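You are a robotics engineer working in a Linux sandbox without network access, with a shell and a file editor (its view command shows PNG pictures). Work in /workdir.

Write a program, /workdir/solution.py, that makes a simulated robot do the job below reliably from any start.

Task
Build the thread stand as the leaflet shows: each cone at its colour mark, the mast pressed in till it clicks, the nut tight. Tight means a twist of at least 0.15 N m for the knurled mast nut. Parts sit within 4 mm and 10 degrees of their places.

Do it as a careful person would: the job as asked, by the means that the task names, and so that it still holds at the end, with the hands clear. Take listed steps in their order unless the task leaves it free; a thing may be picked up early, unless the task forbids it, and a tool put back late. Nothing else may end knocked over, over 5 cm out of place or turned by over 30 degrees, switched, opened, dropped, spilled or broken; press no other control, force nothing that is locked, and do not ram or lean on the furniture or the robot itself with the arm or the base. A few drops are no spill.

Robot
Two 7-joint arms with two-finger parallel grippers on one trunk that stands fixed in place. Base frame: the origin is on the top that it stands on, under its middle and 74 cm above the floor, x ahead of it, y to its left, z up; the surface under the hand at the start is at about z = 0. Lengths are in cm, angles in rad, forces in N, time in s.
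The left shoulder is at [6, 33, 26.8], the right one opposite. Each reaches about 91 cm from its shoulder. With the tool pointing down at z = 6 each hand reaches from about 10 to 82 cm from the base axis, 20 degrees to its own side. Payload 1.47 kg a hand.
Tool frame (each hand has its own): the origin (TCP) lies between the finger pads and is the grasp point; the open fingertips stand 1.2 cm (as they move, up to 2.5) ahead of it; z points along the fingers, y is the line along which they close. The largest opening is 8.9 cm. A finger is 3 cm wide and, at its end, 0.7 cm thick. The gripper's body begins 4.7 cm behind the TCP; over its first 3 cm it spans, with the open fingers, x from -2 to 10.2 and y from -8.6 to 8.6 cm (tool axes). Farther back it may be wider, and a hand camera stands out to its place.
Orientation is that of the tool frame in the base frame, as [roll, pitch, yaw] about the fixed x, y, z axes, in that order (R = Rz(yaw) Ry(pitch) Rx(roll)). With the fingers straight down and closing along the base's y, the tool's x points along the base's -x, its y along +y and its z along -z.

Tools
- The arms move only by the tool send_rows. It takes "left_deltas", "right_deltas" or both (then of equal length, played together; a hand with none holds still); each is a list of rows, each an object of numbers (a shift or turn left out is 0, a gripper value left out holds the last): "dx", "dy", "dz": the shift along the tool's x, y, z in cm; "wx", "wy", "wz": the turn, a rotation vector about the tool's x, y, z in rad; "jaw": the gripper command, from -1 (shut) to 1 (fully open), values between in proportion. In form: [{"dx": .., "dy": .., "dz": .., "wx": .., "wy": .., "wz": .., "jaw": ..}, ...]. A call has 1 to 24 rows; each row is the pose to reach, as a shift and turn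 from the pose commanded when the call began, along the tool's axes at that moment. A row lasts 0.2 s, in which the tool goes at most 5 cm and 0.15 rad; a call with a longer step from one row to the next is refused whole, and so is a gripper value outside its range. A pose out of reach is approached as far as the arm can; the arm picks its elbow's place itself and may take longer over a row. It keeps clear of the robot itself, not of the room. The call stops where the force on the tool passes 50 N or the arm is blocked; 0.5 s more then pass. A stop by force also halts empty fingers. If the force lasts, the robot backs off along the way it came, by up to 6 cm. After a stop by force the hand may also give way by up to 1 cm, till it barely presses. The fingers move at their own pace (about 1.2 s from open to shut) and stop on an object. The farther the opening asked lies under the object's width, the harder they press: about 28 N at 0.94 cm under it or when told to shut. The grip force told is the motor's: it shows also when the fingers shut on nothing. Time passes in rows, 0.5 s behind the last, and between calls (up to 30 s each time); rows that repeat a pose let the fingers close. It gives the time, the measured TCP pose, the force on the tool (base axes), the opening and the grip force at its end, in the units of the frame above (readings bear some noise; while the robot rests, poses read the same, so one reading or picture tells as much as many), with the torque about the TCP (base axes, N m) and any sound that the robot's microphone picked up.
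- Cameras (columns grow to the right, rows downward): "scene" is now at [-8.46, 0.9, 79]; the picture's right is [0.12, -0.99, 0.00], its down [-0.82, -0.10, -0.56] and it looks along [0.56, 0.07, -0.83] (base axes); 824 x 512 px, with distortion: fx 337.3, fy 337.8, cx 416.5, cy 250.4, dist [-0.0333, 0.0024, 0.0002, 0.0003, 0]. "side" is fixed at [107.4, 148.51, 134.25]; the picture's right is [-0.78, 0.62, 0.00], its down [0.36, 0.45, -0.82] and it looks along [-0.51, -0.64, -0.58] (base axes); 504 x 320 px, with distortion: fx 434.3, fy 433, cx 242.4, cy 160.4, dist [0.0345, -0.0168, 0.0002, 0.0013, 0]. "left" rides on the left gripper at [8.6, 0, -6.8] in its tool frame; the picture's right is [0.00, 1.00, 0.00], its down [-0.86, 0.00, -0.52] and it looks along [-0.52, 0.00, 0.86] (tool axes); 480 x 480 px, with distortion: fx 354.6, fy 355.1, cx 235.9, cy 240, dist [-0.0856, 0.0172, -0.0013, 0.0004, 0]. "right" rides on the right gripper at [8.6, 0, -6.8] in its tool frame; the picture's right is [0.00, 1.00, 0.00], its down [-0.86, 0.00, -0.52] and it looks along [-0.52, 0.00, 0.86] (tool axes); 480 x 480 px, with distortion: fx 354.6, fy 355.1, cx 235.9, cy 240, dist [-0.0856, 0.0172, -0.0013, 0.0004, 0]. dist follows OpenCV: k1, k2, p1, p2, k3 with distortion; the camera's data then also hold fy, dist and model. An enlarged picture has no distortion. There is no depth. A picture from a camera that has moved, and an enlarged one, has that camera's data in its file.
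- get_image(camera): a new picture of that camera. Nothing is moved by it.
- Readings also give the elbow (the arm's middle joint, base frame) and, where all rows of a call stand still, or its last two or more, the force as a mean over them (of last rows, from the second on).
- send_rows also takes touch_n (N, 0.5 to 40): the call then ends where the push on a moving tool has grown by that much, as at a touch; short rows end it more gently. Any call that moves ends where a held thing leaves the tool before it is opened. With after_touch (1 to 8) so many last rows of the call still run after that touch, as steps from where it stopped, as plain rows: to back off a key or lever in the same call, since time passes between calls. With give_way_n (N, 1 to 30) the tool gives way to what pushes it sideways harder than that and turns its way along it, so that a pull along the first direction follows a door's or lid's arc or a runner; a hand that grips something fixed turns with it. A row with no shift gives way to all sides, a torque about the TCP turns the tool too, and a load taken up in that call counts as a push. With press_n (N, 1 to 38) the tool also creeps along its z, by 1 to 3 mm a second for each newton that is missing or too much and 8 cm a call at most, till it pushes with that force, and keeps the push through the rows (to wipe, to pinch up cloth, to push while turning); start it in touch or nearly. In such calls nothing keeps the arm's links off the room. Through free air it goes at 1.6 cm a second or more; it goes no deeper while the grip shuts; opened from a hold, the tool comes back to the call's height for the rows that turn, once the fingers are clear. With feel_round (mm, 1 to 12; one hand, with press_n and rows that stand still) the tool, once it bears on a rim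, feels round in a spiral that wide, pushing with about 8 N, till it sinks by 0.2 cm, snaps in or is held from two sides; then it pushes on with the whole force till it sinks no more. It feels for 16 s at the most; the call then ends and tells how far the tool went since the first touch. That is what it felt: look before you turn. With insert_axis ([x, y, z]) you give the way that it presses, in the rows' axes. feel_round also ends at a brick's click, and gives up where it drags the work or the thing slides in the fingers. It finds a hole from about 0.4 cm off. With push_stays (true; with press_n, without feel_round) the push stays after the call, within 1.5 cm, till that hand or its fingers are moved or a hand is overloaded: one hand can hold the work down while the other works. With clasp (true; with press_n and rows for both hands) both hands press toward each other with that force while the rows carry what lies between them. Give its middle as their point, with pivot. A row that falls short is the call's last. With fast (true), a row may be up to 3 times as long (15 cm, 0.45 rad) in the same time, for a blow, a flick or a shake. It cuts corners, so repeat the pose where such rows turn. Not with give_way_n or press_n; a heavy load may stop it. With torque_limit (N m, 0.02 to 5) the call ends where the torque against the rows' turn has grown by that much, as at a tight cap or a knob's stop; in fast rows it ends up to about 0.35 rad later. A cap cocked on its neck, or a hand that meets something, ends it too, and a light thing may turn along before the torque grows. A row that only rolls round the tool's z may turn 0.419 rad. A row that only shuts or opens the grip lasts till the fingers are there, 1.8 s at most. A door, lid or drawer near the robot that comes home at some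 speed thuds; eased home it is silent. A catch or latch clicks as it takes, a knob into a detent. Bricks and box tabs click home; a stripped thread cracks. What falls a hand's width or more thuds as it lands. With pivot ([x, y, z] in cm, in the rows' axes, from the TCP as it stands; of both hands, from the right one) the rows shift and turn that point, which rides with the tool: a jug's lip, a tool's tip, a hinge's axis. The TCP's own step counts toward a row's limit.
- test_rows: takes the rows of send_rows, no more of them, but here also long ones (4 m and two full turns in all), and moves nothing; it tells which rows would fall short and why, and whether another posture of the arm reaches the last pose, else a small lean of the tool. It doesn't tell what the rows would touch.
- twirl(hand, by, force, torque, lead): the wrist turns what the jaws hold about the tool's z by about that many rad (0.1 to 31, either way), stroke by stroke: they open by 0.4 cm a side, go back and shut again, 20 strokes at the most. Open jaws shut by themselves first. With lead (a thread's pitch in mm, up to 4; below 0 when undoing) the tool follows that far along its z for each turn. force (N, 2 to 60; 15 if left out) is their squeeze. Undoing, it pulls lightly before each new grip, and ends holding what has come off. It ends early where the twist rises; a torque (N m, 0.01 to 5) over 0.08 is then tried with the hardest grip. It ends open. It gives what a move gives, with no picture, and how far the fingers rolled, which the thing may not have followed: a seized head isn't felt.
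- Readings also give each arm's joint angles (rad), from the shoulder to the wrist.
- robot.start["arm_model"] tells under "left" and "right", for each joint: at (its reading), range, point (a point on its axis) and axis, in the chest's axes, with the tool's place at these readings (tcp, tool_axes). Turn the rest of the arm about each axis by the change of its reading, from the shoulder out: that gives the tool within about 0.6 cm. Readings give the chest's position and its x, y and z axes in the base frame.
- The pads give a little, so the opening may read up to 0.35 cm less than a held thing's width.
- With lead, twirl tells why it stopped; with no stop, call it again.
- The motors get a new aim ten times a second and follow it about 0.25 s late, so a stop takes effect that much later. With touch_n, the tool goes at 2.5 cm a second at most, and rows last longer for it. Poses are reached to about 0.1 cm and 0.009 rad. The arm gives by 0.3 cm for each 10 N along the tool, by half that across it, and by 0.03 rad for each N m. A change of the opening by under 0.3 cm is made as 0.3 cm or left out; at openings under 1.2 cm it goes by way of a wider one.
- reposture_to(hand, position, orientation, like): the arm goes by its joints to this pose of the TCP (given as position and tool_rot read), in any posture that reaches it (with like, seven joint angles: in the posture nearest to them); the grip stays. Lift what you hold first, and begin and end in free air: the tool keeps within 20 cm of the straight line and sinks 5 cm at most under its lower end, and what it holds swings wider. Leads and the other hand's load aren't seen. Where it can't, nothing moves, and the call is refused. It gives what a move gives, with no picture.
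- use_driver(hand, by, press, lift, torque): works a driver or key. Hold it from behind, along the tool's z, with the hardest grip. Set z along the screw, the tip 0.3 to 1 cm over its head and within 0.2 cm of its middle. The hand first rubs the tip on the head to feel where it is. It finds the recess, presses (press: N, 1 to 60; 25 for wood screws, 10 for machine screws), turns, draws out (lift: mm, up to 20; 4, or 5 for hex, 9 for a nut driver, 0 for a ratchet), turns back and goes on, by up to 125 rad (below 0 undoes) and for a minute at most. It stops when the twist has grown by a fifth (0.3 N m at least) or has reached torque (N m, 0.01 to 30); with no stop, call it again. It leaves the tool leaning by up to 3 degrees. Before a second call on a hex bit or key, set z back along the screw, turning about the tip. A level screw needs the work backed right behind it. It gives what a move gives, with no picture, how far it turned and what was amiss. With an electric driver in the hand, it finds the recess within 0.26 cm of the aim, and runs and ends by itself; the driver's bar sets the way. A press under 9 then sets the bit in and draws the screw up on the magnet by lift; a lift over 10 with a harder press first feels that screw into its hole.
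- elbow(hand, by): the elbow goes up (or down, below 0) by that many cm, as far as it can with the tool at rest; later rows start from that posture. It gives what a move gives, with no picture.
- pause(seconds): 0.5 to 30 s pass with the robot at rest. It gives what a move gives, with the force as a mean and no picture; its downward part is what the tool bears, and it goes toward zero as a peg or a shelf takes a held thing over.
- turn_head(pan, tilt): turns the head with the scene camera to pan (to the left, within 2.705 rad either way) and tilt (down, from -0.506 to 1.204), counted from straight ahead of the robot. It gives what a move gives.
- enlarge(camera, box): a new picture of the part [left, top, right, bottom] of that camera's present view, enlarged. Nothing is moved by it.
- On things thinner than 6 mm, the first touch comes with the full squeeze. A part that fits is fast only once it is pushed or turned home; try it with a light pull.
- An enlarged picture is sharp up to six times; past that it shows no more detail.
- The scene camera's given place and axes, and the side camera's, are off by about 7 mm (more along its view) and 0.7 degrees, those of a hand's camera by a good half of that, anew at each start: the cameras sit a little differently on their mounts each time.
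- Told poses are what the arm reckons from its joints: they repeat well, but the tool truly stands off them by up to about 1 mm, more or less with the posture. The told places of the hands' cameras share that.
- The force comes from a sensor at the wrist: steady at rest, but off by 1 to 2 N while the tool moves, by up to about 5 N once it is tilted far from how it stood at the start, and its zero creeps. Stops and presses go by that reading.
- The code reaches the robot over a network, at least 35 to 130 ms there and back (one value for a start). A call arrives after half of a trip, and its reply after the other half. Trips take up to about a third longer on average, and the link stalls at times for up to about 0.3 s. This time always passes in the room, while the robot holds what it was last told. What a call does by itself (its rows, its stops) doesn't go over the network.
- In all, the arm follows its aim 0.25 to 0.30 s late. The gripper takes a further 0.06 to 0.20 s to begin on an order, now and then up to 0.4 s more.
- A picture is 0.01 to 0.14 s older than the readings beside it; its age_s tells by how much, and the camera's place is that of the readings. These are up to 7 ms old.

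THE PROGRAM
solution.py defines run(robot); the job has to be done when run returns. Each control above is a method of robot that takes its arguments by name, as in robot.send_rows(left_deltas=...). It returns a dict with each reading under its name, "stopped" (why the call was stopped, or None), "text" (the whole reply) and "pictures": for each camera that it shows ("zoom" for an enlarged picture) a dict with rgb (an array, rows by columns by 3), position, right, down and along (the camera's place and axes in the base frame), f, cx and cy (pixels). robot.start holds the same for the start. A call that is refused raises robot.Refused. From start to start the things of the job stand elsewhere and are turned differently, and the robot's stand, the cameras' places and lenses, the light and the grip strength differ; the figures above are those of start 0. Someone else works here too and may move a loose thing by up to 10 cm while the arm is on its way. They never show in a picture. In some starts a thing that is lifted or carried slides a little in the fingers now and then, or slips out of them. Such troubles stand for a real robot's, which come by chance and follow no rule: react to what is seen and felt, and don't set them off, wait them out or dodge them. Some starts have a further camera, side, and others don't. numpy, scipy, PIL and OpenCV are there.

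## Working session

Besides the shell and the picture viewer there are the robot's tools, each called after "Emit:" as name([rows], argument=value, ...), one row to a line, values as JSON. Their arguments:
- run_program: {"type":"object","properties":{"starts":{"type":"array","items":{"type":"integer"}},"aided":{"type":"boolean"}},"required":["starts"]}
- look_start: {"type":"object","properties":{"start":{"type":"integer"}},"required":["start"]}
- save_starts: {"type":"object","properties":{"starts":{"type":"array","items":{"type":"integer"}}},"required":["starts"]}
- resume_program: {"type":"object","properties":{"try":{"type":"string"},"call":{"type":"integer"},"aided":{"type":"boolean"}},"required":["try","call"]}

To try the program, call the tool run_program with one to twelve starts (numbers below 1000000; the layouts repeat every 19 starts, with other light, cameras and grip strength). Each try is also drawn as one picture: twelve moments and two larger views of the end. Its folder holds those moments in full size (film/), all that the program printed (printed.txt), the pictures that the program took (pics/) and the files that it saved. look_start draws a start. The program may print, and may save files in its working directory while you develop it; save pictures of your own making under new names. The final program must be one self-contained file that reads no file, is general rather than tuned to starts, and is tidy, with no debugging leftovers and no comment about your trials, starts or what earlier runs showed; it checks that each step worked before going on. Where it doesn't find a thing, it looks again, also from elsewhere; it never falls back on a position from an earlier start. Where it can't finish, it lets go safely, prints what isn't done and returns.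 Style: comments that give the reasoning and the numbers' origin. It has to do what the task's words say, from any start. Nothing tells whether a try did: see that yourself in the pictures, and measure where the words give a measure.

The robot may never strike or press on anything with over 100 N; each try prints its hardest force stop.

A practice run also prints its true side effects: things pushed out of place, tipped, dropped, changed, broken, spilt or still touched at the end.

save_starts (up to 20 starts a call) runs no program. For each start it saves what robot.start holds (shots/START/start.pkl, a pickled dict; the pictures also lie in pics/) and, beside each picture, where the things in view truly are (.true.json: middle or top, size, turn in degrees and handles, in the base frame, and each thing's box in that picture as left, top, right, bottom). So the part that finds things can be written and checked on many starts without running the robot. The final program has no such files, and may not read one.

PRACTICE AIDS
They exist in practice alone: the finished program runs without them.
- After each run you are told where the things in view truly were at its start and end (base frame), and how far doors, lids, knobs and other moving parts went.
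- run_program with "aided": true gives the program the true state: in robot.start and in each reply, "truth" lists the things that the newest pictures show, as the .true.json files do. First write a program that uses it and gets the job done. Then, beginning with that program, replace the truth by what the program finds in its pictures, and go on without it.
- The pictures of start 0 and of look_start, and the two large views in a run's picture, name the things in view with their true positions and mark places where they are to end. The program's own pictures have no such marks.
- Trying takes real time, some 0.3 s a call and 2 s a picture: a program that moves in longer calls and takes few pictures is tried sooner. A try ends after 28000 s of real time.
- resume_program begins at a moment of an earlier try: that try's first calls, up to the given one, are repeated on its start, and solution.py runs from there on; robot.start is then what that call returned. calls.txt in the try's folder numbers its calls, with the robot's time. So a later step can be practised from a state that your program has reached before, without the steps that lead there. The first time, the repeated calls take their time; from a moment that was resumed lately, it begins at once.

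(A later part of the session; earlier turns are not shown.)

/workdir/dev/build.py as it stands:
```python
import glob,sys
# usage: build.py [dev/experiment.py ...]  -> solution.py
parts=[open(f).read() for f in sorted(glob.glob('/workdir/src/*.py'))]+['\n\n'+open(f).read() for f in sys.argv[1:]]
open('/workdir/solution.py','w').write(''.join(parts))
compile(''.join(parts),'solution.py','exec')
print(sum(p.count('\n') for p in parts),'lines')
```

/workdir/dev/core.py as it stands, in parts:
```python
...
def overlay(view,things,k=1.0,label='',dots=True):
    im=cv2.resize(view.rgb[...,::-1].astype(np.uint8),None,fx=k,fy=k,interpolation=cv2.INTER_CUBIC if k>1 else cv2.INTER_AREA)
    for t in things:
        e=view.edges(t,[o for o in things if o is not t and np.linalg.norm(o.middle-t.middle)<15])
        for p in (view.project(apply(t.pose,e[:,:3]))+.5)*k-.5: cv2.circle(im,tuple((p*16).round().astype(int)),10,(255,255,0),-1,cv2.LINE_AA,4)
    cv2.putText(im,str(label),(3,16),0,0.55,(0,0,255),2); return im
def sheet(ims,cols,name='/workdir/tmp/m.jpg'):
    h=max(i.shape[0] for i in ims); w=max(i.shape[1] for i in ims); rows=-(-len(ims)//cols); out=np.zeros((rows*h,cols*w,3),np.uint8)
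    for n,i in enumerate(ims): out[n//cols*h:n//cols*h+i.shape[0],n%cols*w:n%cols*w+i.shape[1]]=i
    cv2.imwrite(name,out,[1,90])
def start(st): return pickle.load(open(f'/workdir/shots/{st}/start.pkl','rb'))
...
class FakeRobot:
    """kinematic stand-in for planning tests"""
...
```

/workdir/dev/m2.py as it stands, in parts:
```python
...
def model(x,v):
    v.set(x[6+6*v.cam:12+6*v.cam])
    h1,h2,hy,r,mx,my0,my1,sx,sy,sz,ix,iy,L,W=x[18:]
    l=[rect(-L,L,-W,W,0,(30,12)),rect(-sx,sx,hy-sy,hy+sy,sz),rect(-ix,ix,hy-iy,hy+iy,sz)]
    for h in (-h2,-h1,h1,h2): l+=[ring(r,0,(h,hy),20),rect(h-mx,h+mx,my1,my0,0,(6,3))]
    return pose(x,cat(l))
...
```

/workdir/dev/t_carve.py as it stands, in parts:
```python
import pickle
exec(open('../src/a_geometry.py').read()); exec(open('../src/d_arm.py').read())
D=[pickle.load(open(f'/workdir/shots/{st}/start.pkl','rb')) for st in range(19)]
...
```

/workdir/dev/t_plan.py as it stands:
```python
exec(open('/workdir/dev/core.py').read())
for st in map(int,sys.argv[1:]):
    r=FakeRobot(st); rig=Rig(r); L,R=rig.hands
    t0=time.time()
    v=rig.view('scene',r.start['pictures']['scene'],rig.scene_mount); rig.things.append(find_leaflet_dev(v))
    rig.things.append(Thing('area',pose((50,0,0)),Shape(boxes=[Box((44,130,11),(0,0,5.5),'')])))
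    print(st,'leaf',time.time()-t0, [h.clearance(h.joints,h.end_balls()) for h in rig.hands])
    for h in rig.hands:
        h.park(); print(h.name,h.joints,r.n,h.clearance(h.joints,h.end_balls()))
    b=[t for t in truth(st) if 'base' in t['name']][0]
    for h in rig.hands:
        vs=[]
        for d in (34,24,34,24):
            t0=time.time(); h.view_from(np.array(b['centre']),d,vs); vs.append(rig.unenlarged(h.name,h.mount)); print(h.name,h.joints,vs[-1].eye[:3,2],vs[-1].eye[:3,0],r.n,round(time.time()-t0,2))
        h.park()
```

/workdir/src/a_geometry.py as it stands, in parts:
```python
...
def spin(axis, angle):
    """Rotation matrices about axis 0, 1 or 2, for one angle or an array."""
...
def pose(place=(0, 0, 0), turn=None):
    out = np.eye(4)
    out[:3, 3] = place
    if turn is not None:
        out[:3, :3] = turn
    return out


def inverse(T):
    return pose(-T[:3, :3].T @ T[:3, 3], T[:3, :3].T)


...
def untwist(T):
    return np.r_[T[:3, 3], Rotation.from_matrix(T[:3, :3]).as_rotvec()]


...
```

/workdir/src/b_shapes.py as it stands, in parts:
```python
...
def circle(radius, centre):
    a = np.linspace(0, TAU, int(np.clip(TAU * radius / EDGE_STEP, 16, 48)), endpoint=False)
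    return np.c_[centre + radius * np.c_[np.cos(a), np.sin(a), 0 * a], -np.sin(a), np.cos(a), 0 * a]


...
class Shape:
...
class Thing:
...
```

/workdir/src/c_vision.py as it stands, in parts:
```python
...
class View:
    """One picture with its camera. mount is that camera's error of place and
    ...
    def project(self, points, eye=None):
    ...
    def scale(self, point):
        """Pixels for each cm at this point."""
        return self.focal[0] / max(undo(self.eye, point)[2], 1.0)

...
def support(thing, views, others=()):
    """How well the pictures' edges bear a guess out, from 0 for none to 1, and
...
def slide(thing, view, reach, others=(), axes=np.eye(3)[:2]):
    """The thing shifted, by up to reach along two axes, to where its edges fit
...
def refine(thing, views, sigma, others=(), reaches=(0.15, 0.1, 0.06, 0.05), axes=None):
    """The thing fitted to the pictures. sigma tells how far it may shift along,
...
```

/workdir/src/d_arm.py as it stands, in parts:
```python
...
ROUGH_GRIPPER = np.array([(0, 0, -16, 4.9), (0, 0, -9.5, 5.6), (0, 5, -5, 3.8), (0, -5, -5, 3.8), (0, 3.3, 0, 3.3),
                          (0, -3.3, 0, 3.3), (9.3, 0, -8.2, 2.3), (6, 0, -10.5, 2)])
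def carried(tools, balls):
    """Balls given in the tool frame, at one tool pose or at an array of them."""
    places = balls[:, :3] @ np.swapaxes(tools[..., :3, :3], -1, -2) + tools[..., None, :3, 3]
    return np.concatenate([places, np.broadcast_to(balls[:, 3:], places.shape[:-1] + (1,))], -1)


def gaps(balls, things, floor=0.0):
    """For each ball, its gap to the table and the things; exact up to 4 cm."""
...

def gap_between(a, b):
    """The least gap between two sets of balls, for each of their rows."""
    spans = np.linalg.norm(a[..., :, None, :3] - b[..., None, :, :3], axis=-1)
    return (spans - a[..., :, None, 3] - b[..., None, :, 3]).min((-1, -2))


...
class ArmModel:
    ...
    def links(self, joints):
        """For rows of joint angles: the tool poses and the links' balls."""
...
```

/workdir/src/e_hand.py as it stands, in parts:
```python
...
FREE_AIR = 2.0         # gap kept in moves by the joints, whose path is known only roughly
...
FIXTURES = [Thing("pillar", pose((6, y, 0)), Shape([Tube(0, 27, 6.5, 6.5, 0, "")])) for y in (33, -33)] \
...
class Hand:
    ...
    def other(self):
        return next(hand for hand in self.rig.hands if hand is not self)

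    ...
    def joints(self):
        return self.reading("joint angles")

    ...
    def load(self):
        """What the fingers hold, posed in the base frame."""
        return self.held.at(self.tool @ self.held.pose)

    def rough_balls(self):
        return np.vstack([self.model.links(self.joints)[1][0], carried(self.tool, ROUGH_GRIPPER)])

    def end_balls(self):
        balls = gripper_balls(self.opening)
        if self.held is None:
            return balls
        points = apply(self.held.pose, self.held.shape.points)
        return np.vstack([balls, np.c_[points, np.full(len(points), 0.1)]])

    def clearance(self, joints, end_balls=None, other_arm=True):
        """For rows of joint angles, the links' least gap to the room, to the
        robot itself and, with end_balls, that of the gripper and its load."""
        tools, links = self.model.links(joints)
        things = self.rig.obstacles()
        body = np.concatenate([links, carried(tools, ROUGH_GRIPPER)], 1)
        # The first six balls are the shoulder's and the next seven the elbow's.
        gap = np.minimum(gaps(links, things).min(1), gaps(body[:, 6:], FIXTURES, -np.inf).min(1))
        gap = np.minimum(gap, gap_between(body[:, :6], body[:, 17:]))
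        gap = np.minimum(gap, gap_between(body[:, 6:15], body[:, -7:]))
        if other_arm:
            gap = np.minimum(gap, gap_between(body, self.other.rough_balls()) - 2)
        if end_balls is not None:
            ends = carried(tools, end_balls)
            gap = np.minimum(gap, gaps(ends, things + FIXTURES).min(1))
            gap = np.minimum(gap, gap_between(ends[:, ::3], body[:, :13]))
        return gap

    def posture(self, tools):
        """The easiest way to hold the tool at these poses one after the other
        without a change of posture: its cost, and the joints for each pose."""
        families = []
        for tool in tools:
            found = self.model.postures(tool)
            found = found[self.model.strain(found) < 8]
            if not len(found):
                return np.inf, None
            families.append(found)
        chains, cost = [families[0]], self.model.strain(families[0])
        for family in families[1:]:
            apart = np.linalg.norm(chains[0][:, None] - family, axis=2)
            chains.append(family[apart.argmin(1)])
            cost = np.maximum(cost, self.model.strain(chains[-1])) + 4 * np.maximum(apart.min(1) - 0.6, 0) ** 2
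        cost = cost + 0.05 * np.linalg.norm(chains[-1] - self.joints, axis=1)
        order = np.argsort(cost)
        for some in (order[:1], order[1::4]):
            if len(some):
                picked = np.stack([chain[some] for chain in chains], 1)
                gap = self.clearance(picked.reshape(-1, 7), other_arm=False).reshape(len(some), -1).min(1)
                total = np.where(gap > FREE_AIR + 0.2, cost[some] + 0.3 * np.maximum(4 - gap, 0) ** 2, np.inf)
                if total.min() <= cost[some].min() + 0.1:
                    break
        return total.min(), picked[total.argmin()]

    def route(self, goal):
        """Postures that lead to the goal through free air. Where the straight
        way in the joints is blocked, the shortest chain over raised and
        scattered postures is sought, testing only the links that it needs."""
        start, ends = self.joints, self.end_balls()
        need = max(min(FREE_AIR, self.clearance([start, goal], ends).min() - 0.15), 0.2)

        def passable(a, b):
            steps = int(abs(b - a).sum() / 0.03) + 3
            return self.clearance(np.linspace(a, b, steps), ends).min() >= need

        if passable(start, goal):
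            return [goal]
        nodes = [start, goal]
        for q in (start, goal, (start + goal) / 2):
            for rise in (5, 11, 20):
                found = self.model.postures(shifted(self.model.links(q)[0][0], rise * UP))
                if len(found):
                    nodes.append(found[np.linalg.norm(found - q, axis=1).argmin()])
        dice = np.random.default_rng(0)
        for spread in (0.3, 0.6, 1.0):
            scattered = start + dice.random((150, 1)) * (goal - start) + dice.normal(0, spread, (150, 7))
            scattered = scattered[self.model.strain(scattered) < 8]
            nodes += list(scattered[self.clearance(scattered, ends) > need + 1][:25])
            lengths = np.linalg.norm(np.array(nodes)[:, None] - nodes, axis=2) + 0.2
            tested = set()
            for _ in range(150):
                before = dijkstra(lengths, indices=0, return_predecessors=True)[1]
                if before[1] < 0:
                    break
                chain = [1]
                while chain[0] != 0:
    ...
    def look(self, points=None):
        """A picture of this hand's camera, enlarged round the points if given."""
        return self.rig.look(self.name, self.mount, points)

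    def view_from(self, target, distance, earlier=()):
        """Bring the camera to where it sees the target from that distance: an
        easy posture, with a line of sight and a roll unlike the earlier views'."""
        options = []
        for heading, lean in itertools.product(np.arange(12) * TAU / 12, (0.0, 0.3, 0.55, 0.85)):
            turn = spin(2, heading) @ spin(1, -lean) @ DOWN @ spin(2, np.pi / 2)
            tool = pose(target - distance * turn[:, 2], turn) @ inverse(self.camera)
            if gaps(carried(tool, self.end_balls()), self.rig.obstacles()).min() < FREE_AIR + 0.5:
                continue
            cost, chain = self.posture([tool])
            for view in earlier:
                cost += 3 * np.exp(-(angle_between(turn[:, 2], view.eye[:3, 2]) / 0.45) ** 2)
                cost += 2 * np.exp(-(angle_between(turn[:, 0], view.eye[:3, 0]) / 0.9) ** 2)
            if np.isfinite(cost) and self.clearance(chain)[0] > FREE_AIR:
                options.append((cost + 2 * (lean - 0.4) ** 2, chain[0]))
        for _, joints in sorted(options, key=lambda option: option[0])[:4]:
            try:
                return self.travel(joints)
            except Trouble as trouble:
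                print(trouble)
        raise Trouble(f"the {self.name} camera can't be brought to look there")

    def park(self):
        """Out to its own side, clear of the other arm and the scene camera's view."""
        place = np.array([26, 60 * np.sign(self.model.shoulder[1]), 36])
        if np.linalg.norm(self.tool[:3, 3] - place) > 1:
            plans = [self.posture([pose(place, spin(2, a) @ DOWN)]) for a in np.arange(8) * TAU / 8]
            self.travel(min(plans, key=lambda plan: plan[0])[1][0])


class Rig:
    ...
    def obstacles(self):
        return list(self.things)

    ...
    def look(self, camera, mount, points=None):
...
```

```bash
cd /workdir && df -h . | tail -1 && cat > dev/x_common.py <<'E'
import pickle, time
np.set_printoptions(precision=2,suppress=True,linewidth=170)
LOG=[]
def record(rig):
    plain=rig.view
    def view(camera,picture,mount):
        v=plain(camera,picture,mount)
        p=dict(picture); p['rgb']=cv2.imencode('.png',np.asarray(p['rgb'],np.uint8))[1]
        LOG.append(dict(camera=camera,picture=p,balls=v.balls,last={k:x for k,x in rig.last.items() if k not in ('pictures','arm_model','text')},tag=getattr(rig,'tag','')))
        return v
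    rig.view=view
def dump(): pickle.dump(LOG,open('views.pkl','wb'))
E
cat > dev/x_survey.py <<'E'
def find_leaflet_dev(view):
    c=[slide(Thing('leaflet', pose((27,0,.3), spin(2,yaw)@spin(2,np.pi/2)@spin(0,-0.53))),view,9) for yaw in np.arange(-.24,.241,.02)]
    t=max(c,key=lambda t:support(t,[view])[0]); return refine(t,[view],[1,1,0,0,0,.03],reaches=(.6,.4,.3))
def run(robot):
    rig=Rig(robot); record(rig)
    plain=rig.call
    def call(name,**k):
        t=rig.last['time_s']; q0=rig.last.get(k.get('hand','')+'_joint angles'); r=plain(name,**k)
        if name=='reposture_to':
            h=k['hand']; print('  rep',h,'dt %.1f dq %.2f qerr %.3f perr %.2f'%(r['time_s']-t,abs(np.array(q0)-k['like']).max(),abs(np.array(r[h+'_joint angles'])-k['like']).max(),np.linalg.norm(np.array(r[h+'_position'])-k['position'])),r['stopped'] or '')
        return r
    rig.call=call
    try:
        tr=robot.start['truth']
        rig.tag='start'
        v=rig.view('scene',robot.start['pictures']['scene'],rig.scene_mount); rig.things.append(find_leaflet_dev(v))
        rig.things.append(Thing('area',pose((50,0,0)),Shape(boxes=[Box((44,130,11),(0,0,5.5),'')])))
        for h in rig.hands: h.park()
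        rig.tag='scene'
        for y in (40,0,-40):
            rig.look('scene',rig.scene_mount,np.array([[x,y+dy,z] for x in (27,70) for dy in (-28,28) for z in (0,8)]))
        b=np.array([t for t in tr if 'base' in t['name']][0]['centre'])
        for h in rig.hands:
            key='thread cone' if h.name=='left' else 'pin'
            ys=[t['centre'][1] for t in tr if key in t['name']]
            y=np.median(ys) if ys else (38 if h.name=='left' else -30)
            rig.tag='board'; vs=[]
            for x,d in ((47,38),(42,32),(52,32)):
                h.view_from(np.array([x,y-(3 if h.name=='left' else 0),1.5]),d,vs); vs.append(h.look())
            rig.tag='cal'; vs=[]
            for d in (34,22,34,22,28):
                h.view_from(b,d,vs); vs.append(h.look(b+np.array([[x,y,0] for x in (-11,11) for y in (-11,11)])))
            h.park()
    finally:
        dump()
E
python3 dev/build.py dev/x_common.py dev/x_survey.py
```

```text
/dev/vda        252G  1.5G   80G   2% /
939 lines
```

Emit:
run_program(starts=[0,9], aided=true)

```text
start 0: the program crashed; ended at 25 s after 19 calls; force stops 0; side effects: none; picture: runs/006_start0/film.png
truly, at the start (base frame, cm): thread stand base middle [47.2, 12.7, 1.8], turned -9.0 degrees; spool pin middle [38.5, -28.2, 5.7], turned 96.0 degrees; white cone saucer middle [62.5, -27.7, 1.8], turned 79.0 degrees; black cone holder middle [43.5, -14.5, 2.9], turned 65.0 degrees; red thread cone middle [35.7, 46.9, 5.3], turned 92.0 degrees; spool pin middle [37.8, -21.9, 5.7], turned 96.0 degrees; white cone saucer middle [58.5, -7.8, 1.8], turned 28.0 degrees; black cone holder middle [41.5, -35.0, 1.1], turned -178.0 degrees; yellow thread cone middle [36.1, 37.9, 5.3], turned 153.0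 degrees; spool pin middle [37.2, -15.5, 5.7], turned 96.0 degrees; white cone saucer middle [51.4, -22.1, 1.8], turned 84.0 degrees; black cone holder middle [42.4, -25.4, 2.9], turned 68.0 degrees; teal thread cone middle [38.7, 53.4, 5.3], turned -105.0 degrees; spool pin middle [36.5, -9.1, 5.7], turned 96.0 degrees; white cone saucer middle [59.2, -18.4, 1.8], turned 33.0 degrees; black cone holder middle [30.5, -24.0, 1.1], turned -57.0 degrees
truly, at the end (base frame, cm): thread stand base middle [47.2, 12.7, 1.8], turned -9.0 degrees; spool pin middle [38.5, -28.2, 5.7], turned 96.0 degrees; white cone saucer middle [62.5, -27.7, 1.8], turned 79.0 degrees; black cone holder middle [43.5, -14.5, 2.9], turned 65.0 degrees; red thread cone middle [35.7, 46.9, 5.3], turned 92.0 degrees; spool pin middle [37.8, -21.9, 5.7], turned 96.0 degrees; white cone saucer middle [58.5, -7.8, 1.8], turned 28.0 degrees; black cone holder middle [41.5, -35.0, 1.1], turned -178.0 degrees; yellow thread cone middle [36.1, 37.9, 5.3], turned 153.0 degrees; spool pin middle [37.2, -15.5, 5.7], turned 96.0 degrees; white cone saucer middle [51.4, -22.1, 1.8], turned 84.0 degrees; black cone holder middle [42.4, -25.4, 2.9], turned 68.0 degrees; teal thread cone middle [38.7, 53.4, 5.3], turned -105.0 degrees; spool pin middle [36.5, -9.1, 5.7], turned 96.0 degrees; white cone saucer middle [59.2, -18.4, 1.8], turned 33.0 degrees; black cone holder middle [30.5, -24.0, 1.1], turned -57.0 degrees
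  rep left dt 3.2 dq 0.91 qerr 0.075 perr 0.07 
  rep right dt 1.8 dq 0.72 qerr 0.022 perr 0.15 
  rep right dt 2.4 dq 0.74 qerr 0.047 perr 0.13 
  rep left dt 2.1 dq 0.56 qerr 0.004 perr 0.12 
  rep left dt 4.7 dq 3.05 qerr 0.011 perr 0.02 
  rep left dt 2.5 dq 1.14 qerr 0.011 perr 0.05 
  rep left dt 2.6 dq 0.61 qerr 0.011 perr 0.10 
Traceback (most recent call last):
  File "solution.py", line 936, in run
    h.view_from(b,d,vs); vs.append(h.look(b+np.array([[x,y,0] for x in (-11,11) for y in (-11,11)])))
    ~~~~~~~~~~~^^^^^^^^
  File "solution.py", line 826, in view_from
    raise Trouble(f"the {self.name} camera can't be brought to look there")
<run_path>.Trouble: the left camera can't be brought to look there

start 9: the program crashed; ended at 4 s after 1 calls; force stops 0; side effects: none; picture: runs/006_start9/film.png
truly, at the start (base frame, cm): thread stand base middle [46.4, -5.6, 1.8], turned 168.0 degrees; spool pin middle [37.1, -39.7, 5.7], turned 93.0 degrees; white cone saucer middle [63.5, -38.0, 1.6], turned 59.0 degrees; black cone holder middle [28.6, -23.7, 1.1], turned -94.0 degrees; red thread cone middle [37.3, 37.0, 5.3], turned 93.0 degrees; spool pin middle [36.8, -33.4, 5.7], turned 93.0 degrees; white cone saucer middle [63.5, -28.9, 1.4], turned -36.0 degrees; black cone holder middle [56.0, -45.4, 1.1], turned -9.0 degrees; yellow thread cone middle [36.4, 15.3, 1.9], turned -178.0 degrees; spool pin middle [36.5, -27.0, 5.7], turned 93.0 degrees; white cone saucer middle [44.5, -34.7, 1.8], turned 77.0 degrees; black cone holder middle [39.8, -22.3, 2.9], turned -152.0 degrees; teal thread cone middle [43.2, 41.7, 5.3], turned 91.0 degrees; spool pin middle [36.2, -20.6, 5.7], turned 93.0 degrees; white cone saucer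 middle [55.1, -19.3, 1.8], turned -96.0 degrees; black cone holder middle [45.8, -27.1, 2.9], turned -76.0 degrees
truly, at the end (base frame, cm): thread stand base middle [46.4, -5.6, 1.8], turned 168.0 degrees; spool pin middle [37.1, -39.7, 5.7], turned 93.0 degrees; white cone saucer middle [63.5, -38.0, 1.6], turned 59.0 degrees; black cone holder middle [28.6, -23.7, 1.1], turned -94.0 degrees; red thread cone middle [37.3, 37.0, 5.3], turned 93.0 degrees; spool pin middle [36.8, -33.4, 5.7], turned 93.0 degrees; white cone saucer middle [63.5, -28.9, 1.4], turned -36.0 degrees; black cone holder middle [56.0, -45.4, 1.1], turned -9.0 degrees; yellow thread cone middle [36.4, 15.3, 1.9], turned -178.0 degrees; spool pin middle [36.5, -27.0, 5.7], turned 93.0 degrees; white cone saucer middle [44.5, -34.7, 1.8], turned 77.0 degrees; black cone holder middle [39.8, -22.3, 2.9], turned -152.0 degrees; teal thread cone middle [43.2, 41.7, 5.3], turned 91.0 degrees; spool pin middle [36.2, -20.6, 5.7], turned 93.0 degrees; white cone saucer middle [55.1, -19.3, 1.8], turned -96.0 degrees; black cone holder middle [45.8, -27.1, 2.9], turned -76.0 degrees
  rep left dt 4.0 dq 0.52 qerr 0.005 perr 0.10 
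Traceback (most recent call last):
  File "solution.py", line 922, in run
    for h in rig.hands: h.park()
                        ~~~~~~^^
  File "solution.py", line 833, in park
    self.travel(min(plans, key=lambda plan: plan[0])[1][0])
    ~~~~~~~~~~~^^^^^^^^^^^^^^^^^^^^^^^^^^^^^^^^^^^^^^^^^^^^
  File "solution.py", line 765, in travel
    legs = self.route(goal)
  File "solution.py", line 759, in route
    raise Trouble(f"the {self.name} arm has no free way")
<run_path>.Trouble: the right arm has no free way
```

```bash
cd /workdir; ls runs
```

```text
002_start0
003_start0
004_start0
005_start0
006_start0
006_start9
```

```bash
cd /workdir && python3 - <<'E'
exec(open('/workdir/dev/core.py').read())
ims=[]
for st in range(19):
    r=FakeRobot(st); rig=Rig(r); L,R=rig.hands
    v=rig.view('scene',r.start['pictures']['scene'],rig.scene_mount); rig.things.append(find_leaflet_dev(v))
    lf=rig.things[0]
    g=[gaps(h.model.links(h.joints)[1][0],rig.things) for h in rig.hands]
    print(st,lf.pose[:2,3],round(np.arctan2(lf.pose[1,0],lf.pose[0,0])-np.pi/2,2),[ (x.min().round(1),x.argmin()) for x in g], [h.clearance(h.joints,h.end_balls()) for h in rig.hands])
    if st==9:
        for cam in ('scene','side'):
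            v=View(r.start['pictures'][cam],np.zeros(6)); im=overlay(v,[lf],1.0 if cam=='scene' else 1.6); k=1.0 if cam=='scene' else 1.6
            for b in R.model.links(R.joints)[1][0][:8]:
                cv2.circle(im,tuple((v.project(b[:3])*k).astype(int)),int(b[3]*v.scale(b[:3])*k),(0,0,255),1)
            ims.append(im)
sheet(ims,2)
E
```

```text
0 [27.87  2.6 ] -0.07 [(np.float64(3.6), np.int64(1)), (np.float64(21.3), np.int64(0))] [array([3.6]), array([15.7])]
1 [28.58  3.5 ] -0.04 [(np.float64(2.2), np.int64(1)), (np.float64(21.3), np.int64(0))] [array([2.19]), array([15.1])]
2 [27.6  -5.03] -0.02 [(np.float64(21.3), np.int64(0)), (np.float64(4.0), np.int64(0))] [array([15.08]), array([3.96])]
3 [27.53  1.74] -0.01 [(np.float64(21.3), np.int64(0)), (np.float64(21.3), np.int64(0))] [array([7.95]), array([12.52])]
4 [28.69  3.69] -0.02 [(np.float64(5.8), np.int64(0)), (np.float64(21.3), np.int64(0))] [array([5.83]), array([14.4])]
5 [27.91  3.63] -0.03 [(np.float64(0.6), np.int64(1)), (np.float64(21.3), np.int64(0))] [array([0.61]), array([14.31])]
6 [25.96 -0.91] 0.06 [(np.float64(21.3), np.int64(0)), (np.float64(5.9), np.int64(1))] [array([12.99]), array([5.92])]
7 [27.06 -0.25] 0.04 [(np.float64(21.3), np.int64(0)), (np.float64(8.1), np.int64(2))] [array([10.75]), array([8.05])]
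8 [26.27 -2.13] 0.01 [(np.float64(5.0), np.int64(2)), (np.float64(21.3), np.int64(0))] [array([5.03]), array([14.83])]
9 [27.19 -4.43] -0.03 [(np.float64(21.3), np.int64(0)), (np.float64(3.3), np.int64(1))] [array([13.49]), array([3.31])]
10 [27.66  1.43] 0.08 [(np.float64(21.3), np.int64(0)), (np.float64(8.4), np.int64(1))] [array([4.99]), array([8.45])]
11 [28.61  4.94] 0.03 [(np.float64(1.2), np.int64(1)), (np.float64(21.3), np.int64(0))] [array([1.21]), array([15.4])]
12 [28.05 -2.92] 0.07 [(np.float64(5.2), np.int64(2)), (np.float64(6.1), np.int64(0))] [array([5.19]), array([6.12])]
13 [27.98  0.05] 0.06 [(np.float64(21.3), np.int64(0)), (np.float64(21.3), np.int64(0))] [array([15.48]), array([15.25])]
14 [27.9   4.39] 0.05 [(np.float64(4.7), np.int64(0)), (np.float64(21.3), np.int64(0))] [array([4.7]), array([15.09])]
15 [27.48 -4.29] -0.02 [(np.float64(6.2), np.int64(2)), (np.float64(4.5), np.int64(0))] [array([6.17]), array([4.48])]
16 [27.56 -1.98] 0.02 [(np.float64(4.0), np.int64(1)), (np.float64(21.3), np.int64(0))] [array([4.]), array([15.34])]
17 [27.37 -0.65] 0.03 [(np.float64(21.3), np.int64(0)), (np.float64(21.3), np.int64(0))] [array([13.58]), array([15.14])]
18 [27.84 -4.05] 0.01 [(np.float64(21.3), np.int64(0)), (np.float64(4.9), np.int64(0))] [array([14.99]), array([4.94])]
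```

View /workdir/tmp/m.jpg

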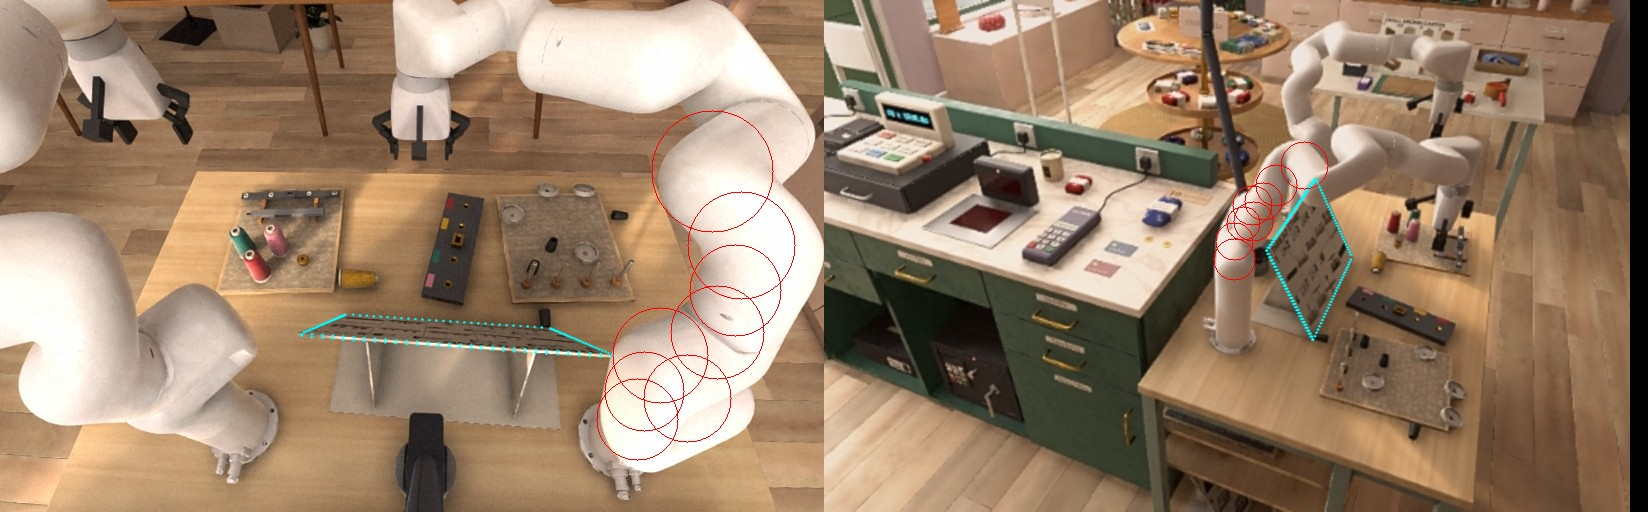

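```bash
cd /workdir && python3 - <<'E'
p='src/d_arm.py'; s=open(p).read()
s=s.replace('''def gap_between(a, b):
    """The least gap between two sets of balls, for each of their rows."""
    spans = np.linalg.norm(a[..., :, None, :3] - b[..., None, :, :3], axis=-1)
    return (spans - a[..., :, None, 3] - b[..., None, :, 3]).min((-1, -2))
''','''def gaps_between(a, b):
    """For each of the balls a, its gap to the nearest of the balls b."""
    spans = np.linalg.norm(a[..., :, None, :3] - b[..., None, :, :3], axis=-1)
    return (spans - a[..., :, None, 3] - b[..., None, :, 3]).min(-1)
''')
open(p,'w').write(s)
p='src/e_hand.py'; s=open(p).read()
i=s.index('    def clearance('); j=s.index('    def posture(')
s=s[:i]+'''    def clearance(self, joints, end_balls=None, other_arm=True):
        """For rows of joint angles, the gaps of the links' balls to the room
        and to the robot itself and, with end_balls, those of gripper and load."""
        tools, links = self.model.links(joints)
        things = self.rig.obstacles()
        body = np.concatenate([links, carried(tools, ROUGH_GRIPPER)], 1)
        # The balls run from the shoulder (0 to 5) over the forearm (to 14) and
        # the wrist (from 17) to the gripper (the last eight).
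        found = [gaps(links, things), gaps(body[:, 6:], FIXTURES, -np.inf),
                 gaps_between(body[:, 17:], body[:, :6]), gaps_between(body[:, -7:], body[:, 6:15])]
        if other_arm:
            found.append(gaps_between(body, self.other.rough_balls()) - 2)
        if end_balls is not None:
            ends = carried(tools, end_balls)
            found += [gaps(ends, things + FIXTURES), gaps_between(ends[:, ::3], body[:, :13])]
        return np.concatenate(found, 1)

    def limit_shoulder(self):
        """The shoulder's housing bulges toward the leaflet and may not get past
        its corner, so the first joint's range is made to end there."""
        swing = np.zeros((80, 7))
        swing[:, 0] = np.linspace(self.joints[0], self.model.limits[0, 0], 80)
        blocked = gaps(self.model.links(swing)[1][:, :3], self.rig.obstacles()).min(1) < FREE_AIR
        if blocked.any():
            self.model.limits[0, 0] = swing[blocked.argmax(), 0] - 0.1

'''+s[j:]
s=s.replace("other_arm=False).reshape(len(some), -1).min(1)","other_arm=False).reshape(len(some), -1).min(1)")
s=s.replace('''        need = max(min(FREE_AIR, self.clearance([start, goal], ends).min() - 0.15), 0.2)
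''','''        # What is close at either end may stay nearly as close on the way.
        need = np.minimum(FREE_AIR, self.clearance([start, goal], ends).min(0) - 0.2)
''')
s=s.replace("return self.clearance(np.linspace(a, b, steps), ends).min() >= need","return (self.clearance(np.linspace(a, b, steps), ends) >= need).all()")
s=s.replace("scattered[self.clearance(scattered, ends) > need + 1][:25]","scattered[self.clearance(scattered, ends).min(1) > FREE_AIR][:25]")
s=s.replace("self.clearance(chain)[0] > FREE_AIR","self.clearance(chain).min() > FREE_AIR")
open(p,'w').write(s)
for p in ('dev/x_survey.py','dev/t_plan.py'):
    s=open(p).read()
    s=s.replace("(34,22,34,22,28)","(35,25,35,25,29)").replace("for h in rig.hands: h.park()","for h in rig.hands: h.limit_shoulder()\n        for h in rig.hands: h.park()")
    if 'plan' in p:
        s=s.replace("h.park(); print","h.limit_shoulder(); h.park(); print").replace("h.clearance(h.joints,h.end_balls())","h.clearance(h.joints,h.end_balls()).min(),h.model.limits[0,0]").replace("[h.clearance(h.joints,h.end_balls()).min(),h.model.limits[0,0] for","[h.clearance(h.joints,h.end_balls()).min() for")
    else:
        s=s.replace("print('  rep'","print(file=LOGF,*('  rep'").replace("r['stopped'] or '')","r['stopped'] or ''))").replace("def run(robot):","LOGF=open('log.txt','w',buffering=1)\ndef run(robot):")
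    open(p,'w').write(s)
E
python3 dev/t_plan.py 9 5 11 14 | grep -v "\] \["; python3 dev/build.py dev/x_common.py dev/x_survey.py; rm -f log.txt
```

```text
9 leaf 1.5821490287780762 [np.float64(13.4905424553303), np.float64(3.3135564261413535)]
left [-1.01 -0.47  0.06  2.11  0.03  1.5   2.18] 1 14.259863009708717 -3.05433
right [ 0.56 -1.01 -0.81  2.04 -0.69  1.85 -2.53] 3 4.224215639487641 0.06638417721518985
5 leaf 1.5739305019378662 [np.float64(0.6068536624964169), np.float64(14.305112721112181)]
left [ 0.18 -0.74 -0.72  2.08 -0.46  1.65  1.92] 1 3.8144281756391756 -0.357
right [-0.77 -0.48 -0.12  2.11 -0.06  1.51 -2.44] 3 6.2943299541435 -3.05433
11 leaf 1.4953734874725342 [np.float64(1.2120651533516664), np.float64(15.397317627174282)]
left [ 0.25 -0.78 -0.75  2.08 -0.5   1.68  1.96] 1 3.713568484529169 -0.189
right [-0.77 -0.48 -0.12  2.11 -0.06  1.51 -2.44] 3 14.249141007931414 -3.05433
14 leaf 1.4602713584899902 [np.float64(4.701920226684953), np.float64(15.085069951993312)]
left [ 0.98 -1.37 -0.71  1.99 -0.93  2.21 -2.23] 1 4.701920226684953 0.028199113924050362
right [-0.54 -0.5  -0.29  2.11 -0.14  1.52 -2.36] 2 6.955293551265521 -3.05433
950 lines
```

Emit:
run_program(starts=[0,9], aided=true)

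```text
start 0: the program ran to its end; ended at 90 s after 58 calls; force stops 0; side effects: none; picture: runs/007_start0/film.png
truly, at the start (base frame, cm): thread stand base middle [47.2, 12.7, 1.8], turned -9.0 degrees; spool pin middle [38.5, -28.2, 5.7], turned 96.0 degrees; white cone saucer middle [62.5, -27.7, 1.8], turned 79.0 degrees; black cone holder middle [43.5, -14.5, 2.9], turned 65.0 degrees; red thread cone middle [35.7, 46.9, 5.3], turned 92.0 degrees; spool pin middle [37.8, -21.9, 5.7], turned 96.0 degrees; white cone saucer middle [58.5, -7.8, 1.8], turned 28.0 degrees; black cone holder middle [41.5, -35.0, 1.1], turned -178.0 degrees; yellow thread cone middle [36.1, 37.9, 5.3], turned 153.0 degrees; spool pin middle [37.2, -15.5, 5.7], turned 96.0 degrees; white cone saucer middle [51.4, -22.1, 1.8], turned 84.0 degrees; black cone holder middle [42.4, -25.4, 2.9], turned 68.0 degrees; teal thread cone middle [38.7, 53.4, 5.3], turned -105.0 degrees; spool pin middle [36.5, -9.1, 5.7], turned 96.0 degrees; white cone saucer middle [59.2, -18.4, 1.8], turned 33.0 degrees; black cone holder middle [30.5, -24.0, 1.1], turned -57.0 degrees
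truly, at the end (base frame, cm): thread stand base middle [47.2, 12.7, 1.8], turned -9.0 degrees; spool pin middle [38.5, -28.2, 5.7], turned 96.0 degrees; white cone saucer middle [62.5, -27.7, 1.8], turned 79.0 degrees; black cone holder middle [43.5, -14.5, 2.9], turned 65.0 degrees; red thread cone middle [35.7, 46.9, 5.3], turned 92.0 degrees; spool pin middle [37.8, -21.9, 5.7], turned 96.0 degrees; white cone saucer middle [58.5, -7.8, 1.8], turned 28.0 degrees; black cone holder middle [41.5, -35.0, 1.1], turned -178.0 degrees; yellow thread cone middle [36.1, 37.9, 5.3], turned 153.0 degrees; spool pin middle [37.2, -15.5, 5.7], turned 96.0 degrees; white cone saucer middle [51.4, -22.1, 1.8], turned 84.0 degrees; black cone holder middle [42.4, -25.4, 2.9], turned 68.0 degrees; teal thread cone middle [38.7, 53.4, 5.3], turned -105.0 degrees; spool pin middle [36.5, -9.1, 5.7], turned 96.0 degrees; white cone saucer middle [59.2, -18.4, 1.8], turned 33.0 degrees; black cone holder middle [30.5, -24.0, 1.1], turned -57.0 degrees

start 9: the program ran to its end; ended at 86 s after 58 calls; force stops 0; side effects: none; picture: runs/007_start9/film.png
truly, at the start (base frame, cm): thread stand base middle [46.4, -5.6, 1.8], turned 168.0 degrees; spool pin middle [37.1, -39.7, 5.7], turned 93.0 degrees; white cone saucer middle [63.5, -38.0, 1.6], turned 59.0 degrees; black cone holder middle [28.6, -23.7, 1.1], turned -94.0 degrees; red thread cone middle [37.3, 37.0, 5.3], turned 93.0 degrees; spool pin middle [36.8, -33.4, 5.7], turned 93.0 degrees; white cone saucer middle [63.5, -28.9, 1.4], turned -36.0 degrees; black cone holder middle [56.0, -45.4, 1.1], turned -9.0 degrees; yellow thread cone middle [36.4, 15.3, 1.9], turned -178.0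 degrees; spool pin middle [36.5, -27.0, 5.7], turned 93.0 degrees; white cone saucer middle [44.5, -34.7, 1.8], turned 77.0 degrees; black cone holder middle [39.8, -22.3, 2.9], turned -152.0 degrees; teal thread cone middle [43.2, 41.7, 5.3], turned 91.0 degrees; spool pin middle [36.2, -20.6, 5.7], turned 93.0 degrees; white cone saucer middle [55.1, -19.3, 1.8], turned -96.0 degrees; black cone holder middle [45.8, -27.1, 2.9], turned -76.0 degrees
truly, at the end (base frame, cm): thread stand base middle [46.4, -5.6, 1.8], turned 168.0 degrees; spool pin middle [37.1, -39.7, 5.7], turned 93.0 degrees; white cone saucer middle [63.5, -38.0, 1.6], turned 59.0 degrees; black cone holder middle [28.6, -23.7, 1.1], turned -94.0 degrees; red thread cone middle [37.3, 37.0, 5.3], turned 93.0 degrees; spool pin middle [36.8, -33.4, 5.7], turned 93.0 degrees; white cone saucer middle [63.5, -28.9, 1.4], turned -36.0 degrees; black cone holder middle [56.0, -45.4, 1.1], turned -9.0 degrees; yellow thread cone middle [36.4, 15.3, 1.9], turned -178.0 degrees; spool pin middle [36.5, -27.0, 5.7], turned 93.0 degrees; white cone saucer middle [44.5, -34.7, 1.8], turned 77.0 degrees; black cone holder middle [39.8, -22.3, 2.9], turned -152.0 degrees; teal thread cone middle [43.2, 41.7, 5.3], turned 91.0 degrees; spool pin middle [36.2, -20.6, 5.7], turned 93.0 degrees; white cone saucer middle [55.1, -19.3, 1.8], turned -96.0 degrees; black cone holder middle [45.8, -27.1, 2.9], turned -76.0 degrees
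```

```bash
cd /workdir; ls runs/007*; cat runs/007_start9/log.txt | awk '{print $2,$4,$6,$8,$10,$11}' | paste - - - 
```

```text
runs/007_start0:
calls.txt
film
film.png
log.txt
pics
printed.txt
solution.py
views.pkl

runs/007_start9:
calls.txt
film
film.png
log.txt
pics
printed.txt
solution.py
views.pkl
left 2.8 0.52 0.002 0.05 	right 2.4 0.69 0.015 0.11 	right 2.4 0.69 0.005 0.16 
left 2.3 0.71 0.012 0.07 	left 4.4 2.97 0.026 0.08 	left 2.5 1.21 0.019 0.07 
left 3.1 1.10 0.037 0.11 	left 4.8 2.61 0.029 0.03 	left 2.6 1.41 0.027 0.06 
left 4.3 2.82 0.035 0.05 	left 2.9 1.58 0.077 0.03 	left 2.5 0.58 0.006 0.17 
left 1.6 0.59 0.034 0.14 	right 1.7 0.58 0.007 0.13 	right 4.1 1.91 0.048 0.07 
right 3.2 1.79 0.190 0.07 	right 1.9 0.53 0.083 0.09 	right 4.1 2.66 0.007 0.05 
right 2.8 1.48 0.049 0.04 	right 4.4 2.93 0.023 0.03 	right 3.2 1.79 0.010 0.05 
right 2.3 1.20 0.080 0.07 		
```

```bash
cd /workdir && cat >> dev/core.py <<'E'
def rundir(run,st): return f'/workdir/runs/{run:03d}_start{st}'
def load_views(run,st):
    log=pickle.load(open(rundir(run,st)+'/views.pkl','rb')); mounts={c:np.zeros(6) for c in ('scene','left','right')}; out=[]
    for e in log:
        p=dict(e['picture']); p['rgb']=cv2.imdecode(p['rgb'],1)
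        v=View(p,mounts[e['camera']],[],e['balls']); v.camera,v.tag,v.last=e['camera'],e['tag'],e['last']; out.append(v)
    return out,mounts
def tool_of(v,name=None):
    n=name or v.camera; return pose(v.last[n+'_position'],Rotation.from_euler('xyz',v.last[n+'_tool_rot']).as_matrix())
E
python3 - <<'E'
exec(open('/workdir/dev/core.py').read())
np.set_printoptions(precision=3)
V,M=load_views(7,9)
nom=pose((8.6,0,-6.8),spin(1,-np.arcsin(.5164))@spin(2,np.pi/2))
for v in V:
    if v.camera!='scene': print(v.camera,v.tag,untwist(inverse(tool_of(v)@nom)@v.told)*[1,1,1,10,10,10],v.focal)
ims=[overlay(v,[],400/v.rgb.shape[1],i) for i,v in enumerate(V) if v.camera!='scene']
sheet(ims[:4]+ims[8:12]+ims[4:8],4)
E
```

```text
left board [-0.024  0.055  0.002  0.003  0.016 -0.004] [354.6 355.1]
left board [ 0.016 -0.146 -0.031 -0.014 -0.011 -0.028] [354.6 355.1]
left board [-0.119 -0.057 -0.028 -0.03   0.004  0.009] [354.6 355.1]
left cal [-0.1   -0.156 -0.038 -0.02  -0.011  0.004] [548.7 548.7]
left cal [ 0.102 -0.041  0.007  0.006  0.002 -0.004] [383.8 383.8]
left cal [-0.058 -0.013  0.052 -0.012  0.009  0.009] [543. 543.]
left cal [ 0.039 -0.153 -0.066 -0.006 -0.021 -0.009] [383.8 383.8]
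left cal [-0.09  -0.051  0.008 -0.022  0.01   0.002] [443.6 443.6]
right board [-0.001 -0.095  0.023 -0.008  0.025  0.012] [354.6 355.1]
right board [-0.025 -0.092  0.03   0.002  0.013 -0.011] [354.6 355.1]
right board [-0.    -0.054  0.057 -0.024 -0.015 -0.019] [354.6 355.1]
right cal [ 0.008 -0.042  0.039 -0.013 -0.007 -0.008] [548.9 548.9]
right cal [-0.005 -0.086  0.033  0.001  0.015 -0.   ] [415.9 415.9]
right cal [ 0.014 -0.076 -0.003 -0.018  0.016  0.002] [635.2 635.2]
right cal [-0.013 -0.11   0.035  0.009 -0.017 -0.004] [414.6 414.6]
right cal [ 0.011 -0.095  0.034 -0.016 -0.004 -0.009] [443. 443.]
```

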